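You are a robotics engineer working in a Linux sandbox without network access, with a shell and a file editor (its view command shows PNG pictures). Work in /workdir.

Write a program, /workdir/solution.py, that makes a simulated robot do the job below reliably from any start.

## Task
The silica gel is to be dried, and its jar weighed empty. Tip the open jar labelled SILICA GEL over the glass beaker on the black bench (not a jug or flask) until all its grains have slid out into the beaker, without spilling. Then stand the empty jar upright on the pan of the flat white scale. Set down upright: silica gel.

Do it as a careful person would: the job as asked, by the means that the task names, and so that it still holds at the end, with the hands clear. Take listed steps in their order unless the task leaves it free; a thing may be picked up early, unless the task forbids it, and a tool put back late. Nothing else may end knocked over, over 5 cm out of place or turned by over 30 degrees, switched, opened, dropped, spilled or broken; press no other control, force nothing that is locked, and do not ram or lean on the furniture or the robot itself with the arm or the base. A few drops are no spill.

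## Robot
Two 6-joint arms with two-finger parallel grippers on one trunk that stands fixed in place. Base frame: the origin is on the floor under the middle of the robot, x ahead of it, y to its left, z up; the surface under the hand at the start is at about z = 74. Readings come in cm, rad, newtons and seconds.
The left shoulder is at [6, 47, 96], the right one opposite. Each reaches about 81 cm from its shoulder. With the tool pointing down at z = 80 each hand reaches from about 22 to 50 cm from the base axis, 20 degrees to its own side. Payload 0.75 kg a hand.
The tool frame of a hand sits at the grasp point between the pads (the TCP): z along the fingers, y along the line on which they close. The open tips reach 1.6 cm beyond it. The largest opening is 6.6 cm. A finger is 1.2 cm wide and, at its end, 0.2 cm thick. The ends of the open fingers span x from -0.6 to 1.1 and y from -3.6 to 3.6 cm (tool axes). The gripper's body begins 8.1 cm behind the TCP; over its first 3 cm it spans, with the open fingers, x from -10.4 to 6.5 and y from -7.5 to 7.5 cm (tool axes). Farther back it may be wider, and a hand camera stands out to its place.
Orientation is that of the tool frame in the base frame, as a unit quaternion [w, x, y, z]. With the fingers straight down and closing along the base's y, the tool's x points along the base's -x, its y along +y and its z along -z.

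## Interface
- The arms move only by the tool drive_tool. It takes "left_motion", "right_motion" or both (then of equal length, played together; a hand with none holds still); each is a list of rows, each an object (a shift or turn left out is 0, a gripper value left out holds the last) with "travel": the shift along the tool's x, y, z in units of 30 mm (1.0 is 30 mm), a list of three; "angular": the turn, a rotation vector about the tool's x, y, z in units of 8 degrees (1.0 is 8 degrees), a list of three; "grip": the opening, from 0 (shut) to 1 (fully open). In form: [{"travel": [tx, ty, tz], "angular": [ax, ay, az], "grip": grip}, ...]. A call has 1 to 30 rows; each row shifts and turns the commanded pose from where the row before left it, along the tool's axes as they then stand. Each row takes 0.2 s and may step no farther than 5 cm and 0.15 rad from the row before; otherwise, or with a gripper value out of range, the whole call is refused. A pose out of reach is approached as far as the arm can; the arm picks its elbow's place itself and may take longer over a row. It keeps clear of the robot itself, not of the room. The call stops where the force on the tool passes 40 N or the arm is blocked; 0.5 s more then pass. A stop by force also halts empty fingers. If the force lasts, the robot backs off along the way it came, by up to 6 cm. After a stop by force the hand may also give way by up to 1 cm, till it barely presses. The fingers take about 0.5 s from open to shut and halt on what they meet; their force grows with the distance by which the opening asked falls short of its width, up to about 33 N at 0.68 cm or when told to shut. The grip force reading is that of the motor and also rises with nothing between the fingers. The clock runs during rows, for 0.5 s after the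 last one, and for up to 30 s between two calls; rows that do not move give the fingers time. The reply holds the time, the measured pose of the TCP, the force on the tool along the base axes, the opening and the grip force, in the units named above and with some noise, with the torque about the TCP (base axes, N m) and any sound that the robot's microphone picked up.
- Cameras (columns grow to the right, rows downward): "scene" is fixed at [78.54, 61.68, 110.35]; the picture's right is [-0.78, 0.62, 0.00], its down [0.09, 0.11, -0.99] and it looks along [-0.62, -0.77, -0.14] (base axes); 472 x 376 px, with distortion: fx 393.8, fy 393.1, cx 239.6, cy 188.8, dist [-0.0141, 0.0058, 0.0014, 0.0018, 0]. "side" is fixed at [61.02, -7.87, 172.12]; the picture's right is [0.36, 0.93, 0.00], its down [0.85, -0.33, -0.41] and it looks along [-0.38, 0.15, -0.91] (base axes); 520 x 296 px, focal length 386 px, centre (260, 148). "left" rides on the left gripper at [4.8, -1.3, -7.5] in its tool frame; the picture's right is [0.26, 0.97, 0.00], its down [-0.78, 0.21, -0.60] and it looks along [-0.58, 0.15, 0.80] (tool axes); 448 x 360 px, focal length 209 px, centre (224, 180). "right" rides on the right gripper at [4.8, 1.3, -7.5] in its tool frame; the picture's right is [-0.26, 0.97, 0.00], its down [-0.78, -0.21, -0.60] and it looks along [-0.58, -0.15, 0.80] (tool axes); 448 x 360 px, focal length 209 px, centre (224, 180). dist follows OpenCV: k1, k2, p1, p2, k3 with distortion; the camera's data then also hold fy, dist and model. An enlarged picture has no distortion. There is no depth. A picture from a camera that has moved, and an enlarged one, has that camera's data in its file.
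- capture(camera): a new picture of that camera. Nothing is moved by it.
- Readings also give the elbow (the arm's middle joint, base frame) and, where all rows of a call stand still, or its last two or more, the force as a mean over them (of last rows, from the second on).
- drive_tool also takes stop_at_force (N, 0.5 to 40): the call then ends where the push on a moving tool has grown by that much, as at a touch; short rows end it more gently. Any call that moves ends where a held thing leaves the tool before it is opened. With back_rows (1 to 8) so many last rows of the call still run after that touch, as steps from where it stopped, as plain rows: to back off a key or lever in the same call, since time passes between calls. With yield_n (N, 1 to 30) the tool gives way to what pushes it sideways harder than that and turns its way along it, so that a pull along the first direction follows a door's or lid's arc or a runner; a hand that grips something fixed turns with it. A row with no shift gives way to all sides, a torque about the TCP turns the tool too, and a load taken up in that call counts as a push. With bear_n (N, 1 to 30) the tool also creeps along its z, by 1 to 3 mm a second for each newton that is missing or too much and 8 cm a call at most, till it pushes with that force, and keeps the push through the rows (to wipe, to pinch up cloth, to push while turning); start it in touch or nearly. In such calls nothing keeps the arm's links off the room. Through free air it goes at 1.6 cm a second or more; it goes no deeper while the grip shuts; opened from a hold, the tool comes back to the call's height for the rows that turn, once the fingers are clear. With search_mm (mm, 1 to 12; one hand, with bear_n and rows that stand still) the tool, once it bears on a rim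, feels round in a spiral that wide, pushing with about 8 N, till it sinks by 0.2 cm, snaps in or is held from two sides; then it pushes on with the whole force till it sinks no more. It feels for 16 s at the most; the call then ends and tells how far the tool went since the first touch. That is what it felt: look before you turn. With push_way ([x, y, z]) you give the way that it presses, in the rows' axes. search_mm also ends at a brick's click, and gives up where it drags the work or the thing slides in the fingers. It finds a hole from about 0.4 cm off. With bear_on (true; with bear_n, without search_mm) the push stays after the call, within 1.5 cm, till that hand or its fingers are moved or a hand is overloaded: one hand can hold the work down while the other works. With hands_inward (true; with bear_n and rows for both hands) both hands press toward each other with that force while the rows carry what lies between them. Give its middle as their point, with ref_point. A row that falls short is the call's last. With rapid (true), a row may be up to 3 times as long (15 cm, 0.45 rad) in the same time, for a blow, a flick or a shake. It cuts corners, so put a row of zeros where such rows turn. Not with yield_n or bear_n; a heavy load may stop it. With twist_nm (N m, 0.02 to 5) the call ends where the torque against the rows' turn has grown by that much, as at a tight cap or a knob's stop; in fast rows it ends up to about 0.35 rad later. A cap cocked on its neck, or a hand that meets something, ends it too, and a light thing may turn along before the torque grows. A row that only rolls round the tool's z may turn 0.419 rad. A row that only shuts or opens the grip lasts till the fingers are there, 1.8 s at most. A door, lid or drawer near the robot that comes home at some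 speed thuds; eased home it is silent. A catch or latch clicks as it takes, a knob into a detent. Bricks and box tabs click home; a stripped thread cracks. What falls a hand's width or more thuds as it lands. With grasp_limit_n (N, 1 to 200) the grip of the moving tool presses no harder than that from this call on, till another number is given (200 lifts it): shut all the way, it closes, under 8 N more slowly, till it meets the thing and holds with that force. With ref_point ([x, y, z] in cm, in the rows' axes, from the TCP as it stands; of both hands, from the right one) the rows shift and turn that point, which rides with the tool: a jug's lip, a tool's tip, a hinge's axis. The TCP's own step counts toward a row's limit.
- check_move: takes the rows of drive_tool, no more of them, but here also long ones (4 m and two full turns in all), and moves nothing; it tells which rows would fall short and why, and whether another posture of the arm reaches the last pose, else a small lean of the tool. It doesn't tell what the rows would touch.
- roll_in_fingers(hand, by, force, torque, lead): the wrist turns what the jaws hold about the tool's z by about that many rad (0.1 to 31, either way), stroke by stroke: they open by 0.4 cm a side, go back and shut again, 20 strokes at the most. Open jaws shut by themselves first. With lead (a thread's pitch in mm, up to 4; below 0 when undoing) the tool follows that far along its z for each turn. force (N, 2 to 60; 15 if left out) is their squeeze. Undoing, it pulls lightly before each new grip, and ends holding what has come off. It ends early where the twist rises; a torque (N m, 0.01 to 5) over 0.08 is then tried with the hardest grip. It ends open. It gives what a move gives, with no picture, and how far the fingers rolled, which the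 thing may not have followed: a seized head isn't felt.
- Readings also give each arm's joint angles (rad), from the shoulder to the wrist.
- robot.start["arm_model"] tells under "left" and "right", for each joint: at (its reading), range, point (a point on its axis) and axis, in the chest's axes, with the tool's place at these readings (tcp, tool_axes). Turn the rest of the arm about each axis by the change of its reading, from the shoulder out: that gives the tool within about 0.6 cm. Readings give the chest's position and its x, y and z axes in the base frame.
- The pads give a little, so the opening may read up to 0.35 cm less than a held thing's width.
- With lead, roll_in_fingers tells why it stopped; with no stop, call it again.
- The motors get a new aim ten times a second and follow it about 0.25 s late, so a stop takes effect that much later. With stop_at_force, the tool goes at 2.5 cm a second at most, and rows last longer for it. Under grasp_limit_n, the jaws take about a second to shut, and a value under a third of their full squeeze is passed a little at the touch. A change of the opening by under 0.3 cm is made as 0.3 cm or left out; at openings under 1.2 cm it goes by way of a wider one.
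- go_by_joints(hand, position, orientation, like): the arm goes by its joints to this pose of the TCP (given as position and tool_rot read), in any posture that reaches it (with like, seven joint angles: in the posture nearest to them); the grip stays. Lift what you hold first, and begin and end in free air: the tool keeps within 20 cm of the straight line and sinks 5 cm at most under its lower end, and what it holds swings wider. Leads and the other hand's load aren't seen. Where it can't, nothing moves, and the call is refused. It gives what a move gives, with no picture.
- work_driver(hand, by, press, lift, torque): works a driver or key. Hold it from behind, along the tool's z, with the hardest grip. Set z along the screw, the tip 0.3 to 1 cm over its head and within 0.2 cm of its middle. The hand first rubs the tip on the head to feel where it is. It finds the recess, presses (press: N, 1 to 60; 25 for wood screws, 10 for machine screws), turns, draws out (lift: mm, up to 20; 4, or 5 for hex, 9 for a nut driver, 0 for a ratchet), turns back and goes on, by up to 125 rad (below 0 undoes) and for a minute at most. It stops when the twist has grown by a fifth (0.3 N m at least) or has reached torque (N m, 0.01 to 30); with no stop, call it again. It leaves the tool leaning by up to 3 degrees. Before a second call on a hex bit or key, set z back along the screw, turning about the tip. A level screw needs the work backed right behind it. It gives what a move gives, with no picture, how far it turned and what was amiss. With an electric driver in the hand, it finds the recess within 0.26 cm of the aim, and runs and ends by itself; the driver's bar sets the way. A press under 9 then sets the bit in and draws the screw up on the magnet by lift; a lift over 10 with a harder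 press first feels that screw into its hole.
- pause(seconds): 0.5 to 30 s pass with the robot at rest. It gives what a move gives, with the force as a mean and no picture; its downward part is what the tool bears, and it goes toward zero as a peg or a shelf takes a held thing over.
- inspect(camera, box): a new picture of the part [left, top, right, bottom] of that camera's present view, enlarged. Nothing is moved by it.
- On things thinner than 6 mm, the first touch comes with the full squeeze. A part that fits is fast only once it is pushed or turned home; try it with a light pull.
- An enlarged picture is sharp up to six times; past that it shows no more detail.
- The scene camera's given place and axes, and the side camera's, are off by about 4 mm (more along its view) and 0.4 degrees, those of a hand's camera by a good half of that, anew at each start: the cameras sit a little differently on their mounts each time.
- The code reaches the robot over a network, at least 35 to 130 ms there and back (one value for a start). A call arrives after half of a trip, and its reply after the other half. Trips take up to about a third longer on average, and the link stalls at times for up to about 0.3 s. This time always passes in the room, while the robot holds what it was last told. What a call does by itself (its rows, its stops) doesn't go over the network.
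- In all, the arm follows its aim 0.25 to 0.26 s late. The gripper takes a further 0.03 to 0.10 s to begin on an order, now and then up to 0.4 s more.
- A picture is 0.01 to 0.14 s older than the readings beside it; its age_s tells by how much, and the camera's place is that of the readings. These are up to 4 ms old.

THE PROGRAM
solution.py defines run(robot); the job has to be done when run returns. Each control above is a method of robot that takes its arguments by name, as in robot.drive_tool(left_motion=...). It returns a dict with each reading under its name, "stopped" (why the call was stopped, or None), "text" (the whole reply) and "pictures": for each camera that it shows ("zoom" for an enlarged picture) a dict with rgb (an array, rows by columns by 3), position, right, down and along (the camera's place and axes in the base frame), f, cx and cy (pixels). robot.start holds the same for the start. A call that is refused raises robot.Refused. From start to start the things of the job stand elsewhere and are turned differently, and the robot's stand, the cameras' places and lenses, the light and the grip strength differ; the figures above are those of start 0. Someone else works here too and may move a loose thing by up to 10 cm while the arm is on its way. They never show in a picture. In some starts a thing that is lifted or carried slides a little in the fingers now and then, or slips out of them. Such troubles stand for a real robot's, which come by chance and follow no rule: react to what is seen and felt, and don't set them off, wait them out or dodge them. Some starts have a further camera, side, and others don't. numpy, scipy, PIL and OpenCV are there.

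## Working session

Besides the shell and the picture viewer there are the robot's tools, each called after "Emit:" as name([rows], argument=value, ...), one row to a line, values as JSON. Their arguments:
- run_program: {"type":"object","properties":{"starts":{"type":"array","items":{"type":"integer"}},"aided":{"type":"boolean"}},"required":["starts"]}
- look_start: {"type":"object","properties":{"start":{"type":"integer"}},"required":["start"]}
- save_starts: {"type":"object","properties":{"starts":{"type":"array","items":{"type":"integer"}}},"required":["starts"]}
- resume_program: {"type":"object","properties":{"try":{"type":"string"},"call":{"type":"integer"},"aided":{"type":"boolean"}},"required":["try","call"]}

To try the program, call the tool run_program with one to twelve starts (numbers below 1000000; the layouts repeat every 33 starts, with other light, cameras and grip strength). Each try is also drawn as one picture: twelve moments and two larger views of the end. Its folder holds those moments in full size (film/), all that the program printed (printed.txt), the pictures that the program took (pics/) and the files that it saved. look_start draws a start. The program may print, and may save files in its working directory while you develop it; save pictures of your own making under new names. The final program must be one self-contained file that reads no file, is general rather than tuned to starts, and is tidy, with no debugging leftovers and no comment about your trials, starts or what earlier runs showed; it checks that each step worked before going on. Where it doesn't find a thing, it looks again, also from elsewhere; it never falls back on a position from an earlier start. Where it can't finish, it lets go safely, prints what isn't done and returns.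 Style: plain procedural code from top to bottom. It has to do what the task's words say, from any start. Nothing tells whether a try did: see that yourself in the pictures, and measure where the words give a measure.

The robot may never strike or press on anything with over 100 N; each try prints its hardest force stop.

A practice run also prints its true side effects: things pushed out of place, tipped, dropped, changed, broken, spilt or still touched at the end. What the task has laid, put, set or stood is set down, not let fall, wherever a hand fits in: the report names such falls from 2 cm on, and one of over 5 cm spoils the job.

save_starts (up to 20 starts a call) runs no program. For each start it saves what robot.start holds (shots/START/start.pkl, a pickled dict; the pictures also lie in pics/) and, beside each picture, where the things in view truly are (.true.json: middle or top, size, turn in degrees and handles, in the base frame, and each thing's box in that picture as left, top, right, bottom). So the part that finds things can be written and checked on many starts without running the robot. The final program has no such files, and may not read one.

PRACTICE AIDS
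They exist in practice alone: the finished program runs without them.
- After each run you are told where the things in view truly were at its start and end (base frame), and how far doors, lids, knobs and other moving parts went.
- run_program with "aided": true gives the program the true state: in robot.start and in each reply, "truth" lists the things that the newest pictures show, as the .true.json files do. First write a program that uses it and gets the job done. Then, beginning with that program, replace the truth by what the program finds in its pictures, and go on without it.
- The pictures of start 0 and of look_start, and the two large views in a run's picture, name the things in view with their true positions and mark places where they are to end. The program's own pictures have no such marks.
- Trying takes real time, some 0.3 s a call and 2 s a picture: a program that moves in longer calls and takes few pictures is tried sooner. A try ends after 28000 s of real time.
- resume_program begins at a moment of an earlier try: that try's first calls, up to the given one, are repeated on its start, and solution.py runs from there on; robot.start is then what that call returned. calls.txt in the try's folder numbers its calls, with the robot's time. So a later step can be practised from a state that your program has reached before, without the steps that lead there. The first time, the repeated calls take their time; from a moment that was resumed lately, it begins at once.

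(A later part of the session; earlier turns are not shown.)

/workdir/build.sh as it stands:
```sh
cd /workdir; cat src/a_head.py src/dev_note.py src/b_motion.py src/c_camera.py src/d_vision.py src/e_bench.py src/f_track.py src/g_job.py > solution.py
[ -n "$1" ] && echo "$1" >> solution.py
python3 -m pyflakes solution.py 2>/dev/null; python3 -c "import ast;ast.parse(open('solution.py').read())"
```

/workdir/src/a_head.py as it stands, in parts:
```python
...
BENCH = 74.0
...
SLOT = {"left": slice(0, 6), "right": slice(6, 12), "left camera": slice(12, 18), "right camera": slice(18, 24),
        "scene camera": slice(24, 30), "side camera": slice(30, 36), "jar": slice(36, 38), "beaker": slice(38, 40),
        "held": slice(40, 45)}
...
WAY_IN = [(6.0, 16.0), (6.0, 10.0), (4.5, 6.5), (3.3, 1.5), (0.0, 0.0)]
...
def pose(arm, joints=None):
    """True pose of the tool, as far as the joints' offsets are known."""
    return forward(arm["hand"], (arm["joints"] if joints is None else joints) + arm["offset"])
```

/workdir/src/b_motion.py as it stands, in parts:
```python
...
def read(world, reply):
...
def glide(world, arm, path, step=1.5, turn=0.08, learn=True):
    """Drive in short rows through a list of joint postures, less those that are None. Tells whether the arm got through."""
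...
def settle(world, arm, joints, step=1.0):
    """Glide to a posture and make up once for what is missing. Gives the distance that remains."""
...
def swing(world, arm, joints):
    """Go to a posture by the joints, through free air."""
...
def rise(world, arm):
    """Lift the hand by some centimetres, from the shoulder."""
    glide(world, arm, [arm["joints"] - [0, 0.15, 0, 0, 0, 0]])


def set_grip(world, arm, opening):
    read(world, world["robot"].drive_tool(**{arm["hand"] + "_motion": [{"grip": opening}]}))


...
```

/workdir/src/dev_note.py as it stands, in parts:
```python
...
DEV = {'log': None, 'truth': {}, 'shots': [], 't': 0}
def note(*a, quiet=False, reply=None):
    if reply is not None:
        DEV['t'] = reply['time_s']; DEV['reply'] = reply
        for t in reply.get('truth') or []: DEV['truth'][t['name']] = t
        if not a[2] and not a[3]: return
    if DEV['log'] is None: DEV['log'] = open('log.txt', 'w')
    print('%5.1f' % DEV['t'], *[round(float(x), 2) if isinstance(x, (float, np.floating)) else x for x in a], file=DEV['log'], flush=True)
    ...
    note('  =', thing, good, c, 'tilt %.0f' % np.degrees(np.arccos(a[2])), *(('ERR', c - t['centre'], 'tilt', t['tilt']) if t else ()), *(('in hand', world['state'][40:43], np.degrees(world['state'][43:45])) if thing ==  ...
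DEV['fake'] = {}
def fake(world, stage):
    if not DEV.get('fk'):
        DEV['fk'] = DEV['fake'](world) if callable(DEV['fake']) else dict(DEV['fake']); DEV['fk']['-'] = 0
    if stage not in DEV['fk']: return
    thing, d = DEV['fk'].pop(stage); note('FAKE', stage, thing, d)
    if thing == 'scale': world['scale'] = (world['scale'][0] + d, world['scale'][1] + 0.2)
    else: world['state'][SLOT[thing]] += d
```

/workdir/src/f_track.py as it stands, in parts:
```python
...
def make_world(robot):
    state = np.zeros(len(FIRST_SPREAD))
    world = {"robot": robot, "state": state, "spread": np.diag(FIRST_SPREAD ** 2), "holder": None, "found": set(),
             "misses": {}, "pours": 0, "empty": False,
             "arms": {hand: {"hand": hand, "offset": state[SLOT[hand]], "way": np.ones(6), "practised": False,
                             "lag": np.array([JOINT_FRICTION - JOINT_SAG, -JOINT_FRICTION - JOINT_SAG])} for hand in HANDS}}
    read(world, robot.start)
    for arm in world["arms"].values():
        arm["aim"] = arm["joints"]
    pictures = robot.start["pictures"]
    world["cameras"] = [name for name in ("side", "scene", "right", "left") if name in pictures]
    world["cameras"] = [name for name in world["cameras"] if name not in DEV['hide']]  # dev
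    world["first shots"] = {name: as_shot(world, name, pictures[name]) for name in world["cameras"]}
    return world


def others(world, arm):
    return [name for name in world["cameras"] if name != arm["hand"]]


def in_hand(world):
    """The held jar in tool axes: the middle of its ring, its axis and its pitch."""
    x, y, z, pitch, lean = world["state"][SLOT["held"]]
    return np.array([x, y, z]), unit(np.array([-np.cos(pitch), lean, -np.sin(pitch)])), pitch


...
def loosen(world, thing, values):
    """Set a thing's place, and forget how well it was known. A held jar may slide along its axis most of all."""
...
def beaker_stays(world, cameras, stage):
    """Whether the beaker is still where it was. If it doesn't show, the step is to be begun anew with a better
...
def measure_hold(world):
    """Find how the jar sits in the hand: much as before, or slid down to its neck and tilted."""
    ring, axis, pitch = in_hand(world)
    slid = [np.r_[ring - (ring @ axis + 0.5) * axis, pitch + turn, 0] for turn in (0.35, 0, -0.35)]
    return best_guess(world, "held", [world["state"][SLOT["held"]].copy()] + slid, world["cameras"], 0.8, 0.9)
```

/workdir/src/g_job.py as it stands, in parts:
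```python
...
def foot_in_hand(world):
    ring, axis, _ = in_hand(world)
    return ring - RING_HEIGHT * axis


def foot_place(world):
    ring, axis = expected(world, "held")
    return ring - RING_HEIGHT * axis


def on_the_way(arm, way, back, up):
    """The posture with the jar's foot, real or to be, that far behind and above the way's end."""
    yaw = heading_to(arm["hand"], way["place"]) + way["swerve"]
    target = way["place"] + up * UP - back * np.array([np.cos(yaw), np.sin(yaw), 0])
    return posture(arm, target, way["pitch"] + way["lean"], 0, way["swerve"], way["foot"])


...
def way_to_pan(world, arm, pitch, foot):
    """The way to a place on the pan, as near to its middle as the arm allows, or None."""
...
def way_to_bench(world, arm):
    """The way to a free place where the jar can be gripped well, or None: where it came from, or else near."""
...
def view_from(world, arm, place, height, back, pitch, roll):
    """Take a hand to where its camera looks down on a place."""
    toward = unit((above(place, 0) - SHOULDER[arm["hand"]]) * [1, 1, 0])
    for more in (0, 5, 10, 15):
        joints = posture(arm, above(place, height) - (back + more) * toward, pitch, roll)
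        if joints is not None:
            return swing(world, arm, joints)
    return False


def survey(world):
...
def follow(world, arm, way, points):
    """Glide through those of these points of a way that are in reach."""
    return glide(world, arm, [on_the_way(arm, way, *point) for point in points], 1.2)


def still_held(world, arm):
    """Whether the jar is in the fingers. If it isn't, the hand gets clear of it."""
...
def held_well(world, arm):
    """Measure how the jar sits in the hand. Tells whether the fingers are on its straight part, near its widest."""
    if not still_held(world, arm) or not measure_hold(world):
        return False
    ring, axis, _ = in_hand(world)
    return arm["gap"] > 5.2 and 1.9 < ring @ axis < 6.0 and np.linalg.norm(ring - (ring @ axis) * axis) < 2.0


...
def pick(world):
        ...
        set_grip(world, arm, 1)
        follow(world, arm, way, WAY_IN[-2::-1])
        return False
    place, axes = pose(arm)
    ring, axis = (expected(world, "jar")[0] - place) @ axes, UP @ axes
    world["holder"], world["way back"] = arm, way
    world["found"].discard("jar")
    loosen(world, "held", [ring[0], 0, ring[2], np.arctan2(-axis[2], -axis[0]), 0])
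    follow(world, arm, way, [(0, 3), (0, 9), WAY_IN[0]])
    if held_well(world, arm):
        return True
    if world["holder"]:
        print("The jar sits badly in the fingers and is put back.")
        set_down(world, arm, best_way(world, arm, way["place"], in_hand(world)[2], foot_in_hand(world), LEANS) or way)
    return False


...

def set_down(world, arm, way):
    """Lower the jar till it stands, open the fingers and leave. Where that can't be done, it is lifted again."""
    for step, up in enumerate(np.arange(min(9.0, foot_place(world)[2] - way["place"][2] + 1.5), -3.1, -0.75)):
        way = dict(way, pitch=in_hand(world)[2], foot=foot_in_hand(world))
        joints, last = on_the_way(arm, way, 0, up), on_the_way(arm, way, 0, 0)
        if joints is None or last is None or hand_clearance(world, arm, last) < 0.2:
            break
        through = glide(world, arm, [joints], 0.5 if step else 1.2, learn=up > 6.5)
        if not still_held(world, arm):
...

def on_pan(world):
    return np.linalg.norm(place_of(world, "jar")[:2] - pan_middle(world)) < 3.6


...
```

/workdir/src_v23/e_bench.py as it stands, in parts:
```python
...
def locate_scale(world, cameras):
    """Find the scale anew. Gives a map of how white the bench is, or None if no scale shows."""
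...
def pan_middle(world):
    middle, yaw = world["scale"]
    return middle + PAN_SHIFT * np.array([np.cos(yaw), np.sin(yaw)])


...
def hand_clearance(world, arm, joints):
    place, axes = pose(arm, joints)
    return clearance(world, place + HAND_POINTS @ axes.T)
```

```bash
cd /workdir; cat > ed.py <<'EOF'
def sub(path, old, new):
    s=open(path).read(); assert s.count(old)==1,(path,old,s.count(old)); open(path,'w').write(s.replace(old,new))
def between(path, a, b, new):
    s=open(path).read(); i=s.index(a); j=s.index(b,i) if b else len(s); open(path,'w').write(s[:i]+new+s[j:])
EOF
python3 - <<'EOF'
from ed import *
p='src/g_job.py'
between(p,'def set_down(','def on_pan(','''def let_go(world, arm, way):
    """Open the fingers round the standing jar and leave by the way in."""
    place, axes = pose(arm)
    way = dict(way, place=place + axes @ way["foot"])
    loosen(world, "jar", foot_place(world)[:2])
    follow(world, arm, way, [(0, -0.1)])
    set_grip(world, arm, 1)
    note('open', pose(arm)[0] - place, DEV['truth'].get('silica gel jar'))  # dev
    world["holder"] = None
    world["found"].add("jar")
    follow(world, arm, way, WAY_IN[-2::-1])
    note('left', DEV['truth'].get('silica gel jar'))  # dev


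def set_down(world, arm, way):
    """Lower the jar till it stands, and let go. Where that can't be done, it is lifted again."""
    floor, measured, stops = way["place"][2], False, 0
    for step, up in enumerate(np.arange(min(9.0, foot_place(world)[2] - floor + 1.5), -3.1, -0.75)):
        way = dict(way, pitch=in_hand(world)[2], foot=foot_in_hand(world))
        joints, last = on_the_way(arm, way, 0, up), on_the_way(arm, way, 0, 0)
        if joints is None or last is None or hand_clearance(world, arm, last) < 0.2:
            break
        through = glide(world, arm, [joints], 0.5 if step else 1.2, learn=up > 6.5)
        if not still_held(world, arm):
            return
        # The soft arm stays behind its command once the jar bears on something.
        short, stops = (pose(arm)[0] - pose(arm, joints)[0])[2], stops + (not through)
        touches = short > 0.7 or not through
        bears = (short > 1.8 or (short > 1.0 and arm["upthrust"] > 20)) if through else stops > 1
        note('down', up, pose(arm)[0] - pose(arm, joints)[0], DEV['reply'][arm['hand'] + '_force'], DEV['truth'].get('silica gel jar', {}).get('foot_top_z'), DEV['truth'].get('silica gel jar', {}).get('tilt'))  # dev
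        if (touches or step % 4 == 0) and foot_place(world)[2] > floor + 0.9:
            measured = measure_hold(world)
        height = foot_place(world)[2] - floor
        if (touches and height < 0.9) or (bears and (height < 2.7 or not measured)):
            let_go(world, arm, way)
            return
        if bears:
            break
    follow(world, arm, way, [(0, 9), WAY_IN[0]])


def put_away(world, arm):
    """Stand the emptied jar on the pan; where it isn't empty or this grip won't do, stand it on the bench."""
    fake(world, 'away')  # dev
    for _ in range(3):
        safe_height = BENCH + (13 if held_well(world, arm) else 17)
        for _ in range(2):
            if still_held(world, arm) and foot_place(world)[2] < safe_height:
                rise(world, arm)
        if not still_held(world, arm):
            return
        way = world["empty"] and way_to_pan(world, arm, in_hand(world)[2], foot_in_hand(world)) or way_to_bench(world, arm)
        note('goal', way)  # dev
        if way is None:
            return
        scale, pan = world["scale"], pan_middle(world)
        arrived = swing(world, arm, on_the_way(arm, way, *WAY_IN[0]))
        if not still_held(world, arm):
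            return
        locate_scale(world, others(world, arm))
        if arrived and beaker_stays(world, others(world, arm), "put away") and np.linalg.norm(pan_middle(world) - pan) < 2.0:
            world["scale"] = scale
            set_down(world, arm, way)
            return


''')
sub(p,'''    follow(world, arm, way, [(0, 3), (0, 9), WAY_IN[0]])
    if held_well(world, arm):
''','''    lifted = follow(world, arm, way, [(0, 3), (0, 9), WAY_IN[0]])
    if held_well(world, arm) and lifted:
''')
sub(p,'''        swing(world, arm, joints)
        if not held_well(world, arm):
            return None
        if beaker_stays(''','''        arrived = swing(world, arm, joints)
        if not held_well(world, arm):
            return None
        if arrived and beaker_stays(''')
EOF
sh build.sh "DEV['hide']=['side']"
```

```text
(no output)
```

Emit:
run_program(starts=[1555,3882,10,2022], aided=true)

```text
start 1555: the program ran to its end; ended at 124 s after 142 calls; force stops 0; side effects: none; picture: runs/024_start1555/film.png
truly, at the start (base frame, cm): silica gel jar middle [48.9, 3.1, 78.6], turned 89.0 degrees; lab beaker middle [43.9, 17.9, 78.7], turned -30.0 degrees; bench scale pan top [32.3, -17.0, 75.8], turned -90.0 degrees; bench scale middle [30.5, -17.0, 74.9], turned -90.0 degrees; bench scale tare button middle [21.9, -22.5, 75.9], slid to -0.0 (shut 0.0, open 0.2); lab thermometer middle [21.0, 30.0, 74.5], turned -90.0 degrees; soapy water tray middle [47.8, -20.0, 76.1], turned -90.0 degrees
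truly, at the end (base frame, cm): silica gel jar middle [32.8, -17.6, 80.4], turned 8.0 degrees; lab beaker middle [43.9, 17.9, 78.7], turned -30.0 degrees; bench scale pan top [32.3, -17.0, 75.8], turned -90.0 degrees; front organiser lid middle [59.7, 47.7, 89.6], turned to -0.0 degrees (shut 0.0, open 100.0); measuring jug middle [54.0, -45.0, 81.2], turned -70.0 degrees; lab thermometer middle [21.0, 30.0, 74.5], turned -90.0 degrees; lid middle [49.0, 56.0, 82.9], turned -90.0 degrees; bench scale tare button middle [21.9, -22.5, 75.9], slid to -0.0 (shut 0.0, open 0.2); bench scale middle [30.5, -17.0, 74.9], turned -90.0 degrees; second organiser lid middle [65.4, 47.7, 89.6], turned to -0.0 degrees (shut 0.0, open 100.0); water jug middle [28.5, -64.5, 84.5], turned -140.0 degrees; soapy water tray middle [47.8, -20.0, 76.1], turned -90.0 degrees; slit foam collar middle [66.5, -18.6, 90.7]; silica sand jar middle [49.0, 56.0, 78.6], turned -90.0 degrees; foam pad middle [66.2, -18.4, 88.2]; marker pen middle [55.5, 22.5, 74.9], turned -82.0 degrees
truly, parts that move: bench scale tare button slides from 0 (shut) to 2 (open) mm: -0 at the start, -0 to -0 on the way, -0 at the end; front organiser lid turns from 0 (shut) to 100 (open) degrees: -0 at the start, -0 to -0 on the way, -0 at the end; second organiser lid turns from 0 (shut) to 100 (open) degrees: -0 at the start, -0 to -0 on the way, -0 at the end; ultrasonic cleaner lid turns from 0 (shut) to 100 (open) degrees: -0 at the start, -0 to -0 on the way, -0 at the end; third organiser lid turns from 0 (shut) to 100 (open) degrees: -0 at the start, -0 to -0 on the way, -0 at the end; ultrasonic cleaner start key slides from 0 (shut) to 2 (open) mm: -0 at the start, -0 to -0 on the way, -0 at the end;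 spare valve knob turns from 0 (shut) to 180 (open) degrees: -0 at the start, -0 to -0 on the way, -0 at the end; rear organiser lid turns from 0 (shut) to 100 (open) degrees: -0 at the start, -0 to -0 on the way, -0 at the end
Done: the gel is poured and the jar stands on the scale.

start 3882: the program ran to its end; ended at 168 s after 270 calls; force stops 0; side effects: none; picture: runs/024_start3882/film.png
truly, at the start (base frame, cm): silica gel jar middle [48.7, -4.8, 78.6], turned 147.0 degrees; lab beaker middle [44.3, 29.3, 78.7], turned -54.0 degrees; bench scale pan top [32.3, -17.0, 75.8], turned -90.0 degrees; bench scale middle [30.5, -17.0, 74.9], turned -90.0 degrees; bench scale tare button middle [21.9, -22.5, 75.9], slid to -0.0 (shut 0.0, open 0.2); soapy water tray middle [47.8, -20.0, 76.1], turned -90.0 degrees; lab thermometer middle [21.0, 30.0, 74.5], turned -90.0 degrees; slit foam collar middle [66.5, -18.6, 90.7]; foam pad middle [66.2, -18.4, 88.2]
truly, at the end (base frame, cm): silica gel jar middle [32.8, -17.2, 80.4], turned 129.0 degrees; lab beaker middle [44.3, 29.3, 78.7], turned -54.0 degrees; bench scale pan top [32.3, -17.0, 75.8], turned -90.0 degrees; front organiser lid middle [59.7, 47.7, 89.6], turned to -0.0 degrees (shut 0.0, open 100.0); measuring jug middle [54.0, -45.0, 81.2], turned -70.0 degrees; bench scale tare button middle [21.9, -22.5, 75.9], slid to -0.0 (shut 0.0, open 0.2); lab thermometer middle [21.0, 30.0, 74.5], turned -90.0 degrees; lid middle [49.0, 56.0, 82.9], turned -90.0 degrees; bench scale middle [30.5, -17.0, 74.9], turned -90.0 degrees; water jug middle [28.5, -64.5, 84.5], turned -140.0 degrees; soapy water tray middle [47.8, -20.0, 76.1], turned -90.0 degrees; second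 organiser lid middle [65.4, 47.7, 89.6], turned to -0.0 degrees (shut 0.0, open 100.0); slit foam collar middle [66.5, -18.6, 90.7]; silica sand jar middle [49.0, 56.0, 78.6], turned -90.0 degrees; foam pad middle [66.2, -18.4, 88.2]; ultrasonic cleaner lid middle [66.2, -19.6, 86.7], turned to -0.0 degrees (shut 0.0, open 100.0)
truly, parts that move: bench scale tare button slides from 0 (shut) to 2 (open) mm: -0 at the start, -0 to -0 on the way, -0 at the end; front organiser lid turns from 0 (shut) to 100 (open) degrees: -0 at the start, -0 to -0 on the way, -0 at the end; second organiser lid turns from 0 (shut) to 100 (open) degrees: -0 at the start, -0 to -0 on the way, -0 at the end; ultrasonic cleaner lid turns from 0 (shut) to 100 (open) degrees: -0 at the start, -0 to -0 on the way, -0 at the end; third organiser lid turns from 0 (shut) to 100 (open) degrees: -0 at the start, -0 to -0 on the way, -0 at the end; ultrasonic cleaner start key slides from 0 (shut) to 2 (open) mm: -0 at the start, -0 to -0 on the way, -0 at the end; spare valve knob turns from 0 (shut) to 180 (open) degrees: -0 at the start, -0 to -0 on the way, -0 at the end; rear organiser lid turns from 0 (shut) to 100 (open) degrees: -0 at the start, -0 to -0 on the way, -0 at the end
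Done: the gel is poured and the jar stands on the scale.

start 10: the program ran to its end; ended at 186 s after 210 calls; force stops 0; side effects: none; picture: runs/024_start10/film.png
truly, at the start (base frame, cm): silica gel jar middle [53.6, -9.2, 78.6], turned 88.0 degrees; lab beaker middle [50.6, 5.1, 78.7], turned 90.0 degrees; bench scale pan top [37.3, -22.0, 75.8], turned -90.0 degrees; bench scale middle [35.5, -22.0, 74.9], turned -90.0 degrees; bench scale tare button middle [26.9, -27.5, 75.9], slid to -0.0 (shut 0.0, open 0.2); soapy water tray middle [52.8, -25.0, 76.1], turned -90.0 degrees; slit foam collar middle [71.5, -23.6, 90.7]; foam pad middle [71.2, -23.4, 88.2]; ultrasonic cleaner lid middle [71.2, -24.6, 86.7], turned to -0.0 degrees (shut 0.0, open 100.0); lab thermometer middle [26.0, 25.0, 74.5], turned -90.0 degrees; measuring jug middle [59.0, -50.0, 81.2], turned -70.0 degrees; ultrasonic cleaner start key middle [70.4, -14.3, 81.5], slid to -0.0 (shut 0.0, open 0.2); ultrasonic cleaner middle [72.1, -24.4, 80.2], turned -91.0 degrees
truly, at the end (base frame, cm): silica gel jar middle [37.3, -21.3, 80.4], turned 174.0 degrees; lab beaker middle [50.6, 5.1, 78.7], turned 90.0 degrees; bench scale pan top [37.3, -22.0, 75.8], turned -90.0 degrees; bench scale tare button middle [26.9, -27.5, 75.9], slid to -0.0 (shut 0.0, open 0.2); bench scale middle [35.5, -22.0, 74.9], turned -90.0 degrees; lab thermometer middle [26.0, 25.0, 74.5], turned -90.0 degrees; lid middle [54.0, 51.0, 82.9], turned -90.0 degrees; front organiser lid middle [64.7, 42.7, 89.6], turned to -0.0 degrees (shut 0.0, open 100.0); soapy water tray middle [52.8, -25.0, 76.1], turned -90.0 degrees; silica sand jar middle [54.0, 51.0, 78.6], turned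 -90.0 degrees; measuring jug middle [59.0, -50.0, 81.2], turned -70.0 degrees; second organiser lid middle [70.4, 42.7, 89.6], turned to -0.0 degrees (shut 0.0, open 100.0); water jug middle [33.5, -69.5, 84.5], turned -140.0 degrees; slit foam collar middle [71.5, -23.6, 90.7]
truly, parts that move: bench scale tare button slides from 0 (shut) to 2 (open) mm: -0 at the start, -0 to -0 on the way, -0 at the end; ultrasonic cleaner lid turns from 0 (shut) to 100 (open) degrees: -0 at the start, -0 to -0 on the way, -0 at the end; ultrasonic cleaner start key slides from 0 (shut) to 2 (open) mm: -0 at the start, -0 to -0 on the way, -0 at the end; front organiser lid turns from 0 (shut) to 100 (open) degrees: -0 at the start, -0 to -0 on the way, -0 at the end; second organiser lid turns from 0 (shut) to 100 (open) degrees: -0 at the start, -0 to -0 on the way, -0 at the end; spare valve knob turns from 0 (shut) to 180 (open) degrees: -0 at the start, -0 to -0 on the way, -0 at the end
The jar sits badly in the fingers and is put back.
Done: the gel is poured and the jar stands on the scale.

start 2022: the program ran to its end; ended at 116 s after 138 calls; force stops 0; side effects: none; picture: runs/024_start2022/film.png
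truly, at the start (base frame, cm): silica gel jar middle [47.4, -1.5, 78.6], turned 3.0 degrees; lab beaker middle [44.2, 19.7, 78.7], turned 27.0 degrees; bench scale pan top [32.3, -17.0, 75.8], turned -90.0 degrees; bench scale middle [30.5, -17.0, 74.9], turned -90.0 degrees; bench scale tare button middle [21.9, -22.5, 75.9], slid to -0.0 (shut 0.0, open 0.2); lab thermometer middle [21.0, 30.0, 74.5], turned -90.0 degrees; soapy water tray middle [47.8, -20.0, 76.1], turned -90.0 degrees; slit foam collar middle [66.5, -18.6, 90.7]; foam pad middle [66.2, -18.4, 88.2]
truly, at the end (base frame, cm): silica gel jar middle [32.4, -17.4, 80.4], turned -31.0 degrees; lab beaker middle [44.2, 19.7, 78.7], turned 27.0 degrees; bench scale pan top [32.3, -17.0, 75.8], turned -90.0 degrees; front organiser lid middle [59.7, 47.7, 89.6], turned to -0.0 degrees (shut 0.0, open 100.0); measuring jug middle [54.0, -45.0, 81.2], turned -70.0 degrees; lab thermometer middle [21.0, 30.0, 74.5], turned -90.0 degrees; lid middle [49.0, 56.0, 82.9], turned -90.0 degrees; bench scale middle [30.5, -17.0, 74.9], turned -90.0 degrees; water jug middle [28.5, -64.5, 84.5], turned -140.0 degrees; soapy water tray middle [47.8, -20.0, 76.1], turned -90.0 degrees; second organiser lid middle [65.4, 47.7, 89.6], turned to -0.0 degrees (shut 0.0, open 100.0); slit foam collar middle [66.5, -18.6, 90.7]; silica sand jar middle [49.0, 56.0, 78.6], turned -90.0 degrees; foam pad middle [66.2, -18.4, 88.2]; ultrasonic cleaner lid middle [66.2, -19.6, 86.7], turned to -0.0 degrees (shut 0.0, open 100.0); marker pen middle [55.5, 22.5, 74.9], turned -82.0 degrees
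truly, parts that move: bench scale tare button slides from 0 (shut) to 2 (open) mm: -0 at the start, -0 to -0 on the way, -0 at the end; front organiser lid turns from 0 (shut) to 100 (open) degrees: -0 at the start, -0 to -0 on the way, -0 at the end; second organiser lid turns from 0 (shut) to 100 (open) degrees: -0 at the start, -0 to -0 on the way, -0 at the end; ultrasonic cleaner lid turns from 0 (shut) to 100 (open) degrees: -0 at the start, -0 to -0 on the way, -0 at the end; third organiser lid turns from 0 (shut) to 100 (open) degrees: -0 at the start, -0 to -0 on the way, -0 at the end; spare valve knob turns from 0 (shut) to 180 (open) degrees: -0 at the start, -0 to -0 on the way, -0 at the end; ultrasonic cleaner start key slides from 0 (shut) to 2 (open) mm: -0 at the start, -0 to -0 on the way, -0 at the end; rear organiser lid turns from 0 (shut) to 100 (open) degrees: -0 at the start, -0 to -0 on the way, -0 at the end
Done: the gel is poured and the jar stands on the scale.
```

```bash
cd /workdir; python3 - <<'EOF'
from ed import *
between('src/dev_note.py',"DEV['fake'] = {}",None,'''DEV['fake'] = None
def scenario():
    import os
    if 'fk' not in DEV:
        DEV['fk'] = {}
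        if DEV['fake']:
            for k in range(1000):
                try: os.mkdir('/tmp/scen/%d' % k); break
                except FileExistsError: pass
            DEV['fk'] = dict(DEV['fake'][k % len(DEV['fake'])]); note('SCENARIO', DEV['fk']); print('SCENARIO', DEV['fk'])
            DEV['hide'] = DEV['fk'].get('hide', DEV['hide'])
    return DEV['fk']
def fake(world, stage, arm=None, way=None):
    if stage not in scenario(): return False
    thing, d = DEV['fk'].pop(stage); note('FAKE', stage, thing, d)
    if thing == 'neck':
        set_grip(world, arm, 1); settle(world, arm, on_the_way(arm, way, 0, d)); set_grip(world, arm, 0); note('gap', arm['gap'])
    elif thing == 'scale': world['scale'] = (world['scale'][0] + d, world['scale'][1] + 0.2)
    elif thing: world['state'][SLOT[thing]] += d
    return True
''')
p='src/g_job.py'
sub(p,'''    lifted = follow(world, arm, way, [(0, 3), (0, 9), WAY_IN[0]])
''','''    fake(world, 'lift', arm, way)  # dev
    lifted = follow(world, arm, way, [(0, 3), (0, 9), WAY_IN[0]])
    if fake(world, 'unchecked'): return True  # dev
''')
sub('src/f_track.py','''    world["cameras"] = [name for name in world["cameras"] if name not in DEV['hide']]  # dev''','''    scenario(); world["cameras"] = [name for name in world["cameras"] if name not in DEV['hide']]  # dev''')
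EOF
rm -rf /tmp/scen; mkdir -p /tmp/scen; chmod 777 /tmp/scen
sh build.sh "H=['side']; DEV['fake']=[{'lift':('neck',3.3),'hover':('beaker',(-4,-8))},{'lift':('neck',4.3),'hide':H,'away':('scale',(5,7))},{'lift':('neck',2.7),'pour':('beaker',(5,3))},{'lift':('neck',3.8),'unchecked':(None,0),'view':('jar',(-5,-7))},{'lift':('neck',3.2),'unchecked':(None,0),'hide':H,'reach':('jar',(4,6))},{'reach':('jar',(2.5,0)),'hover':('beaker',(3,7)),'hide':H,'away':('beaker',(-3,-6))},{'reach':('beaker',(0,8)),'pour':('beaker',(-2,-2)),'away':('scale',(-3,-8))},{'view':('jar',(3,9)),'pour':('beaker',(0,-8)),'hide':H}]"
```

```text
(no output)
```

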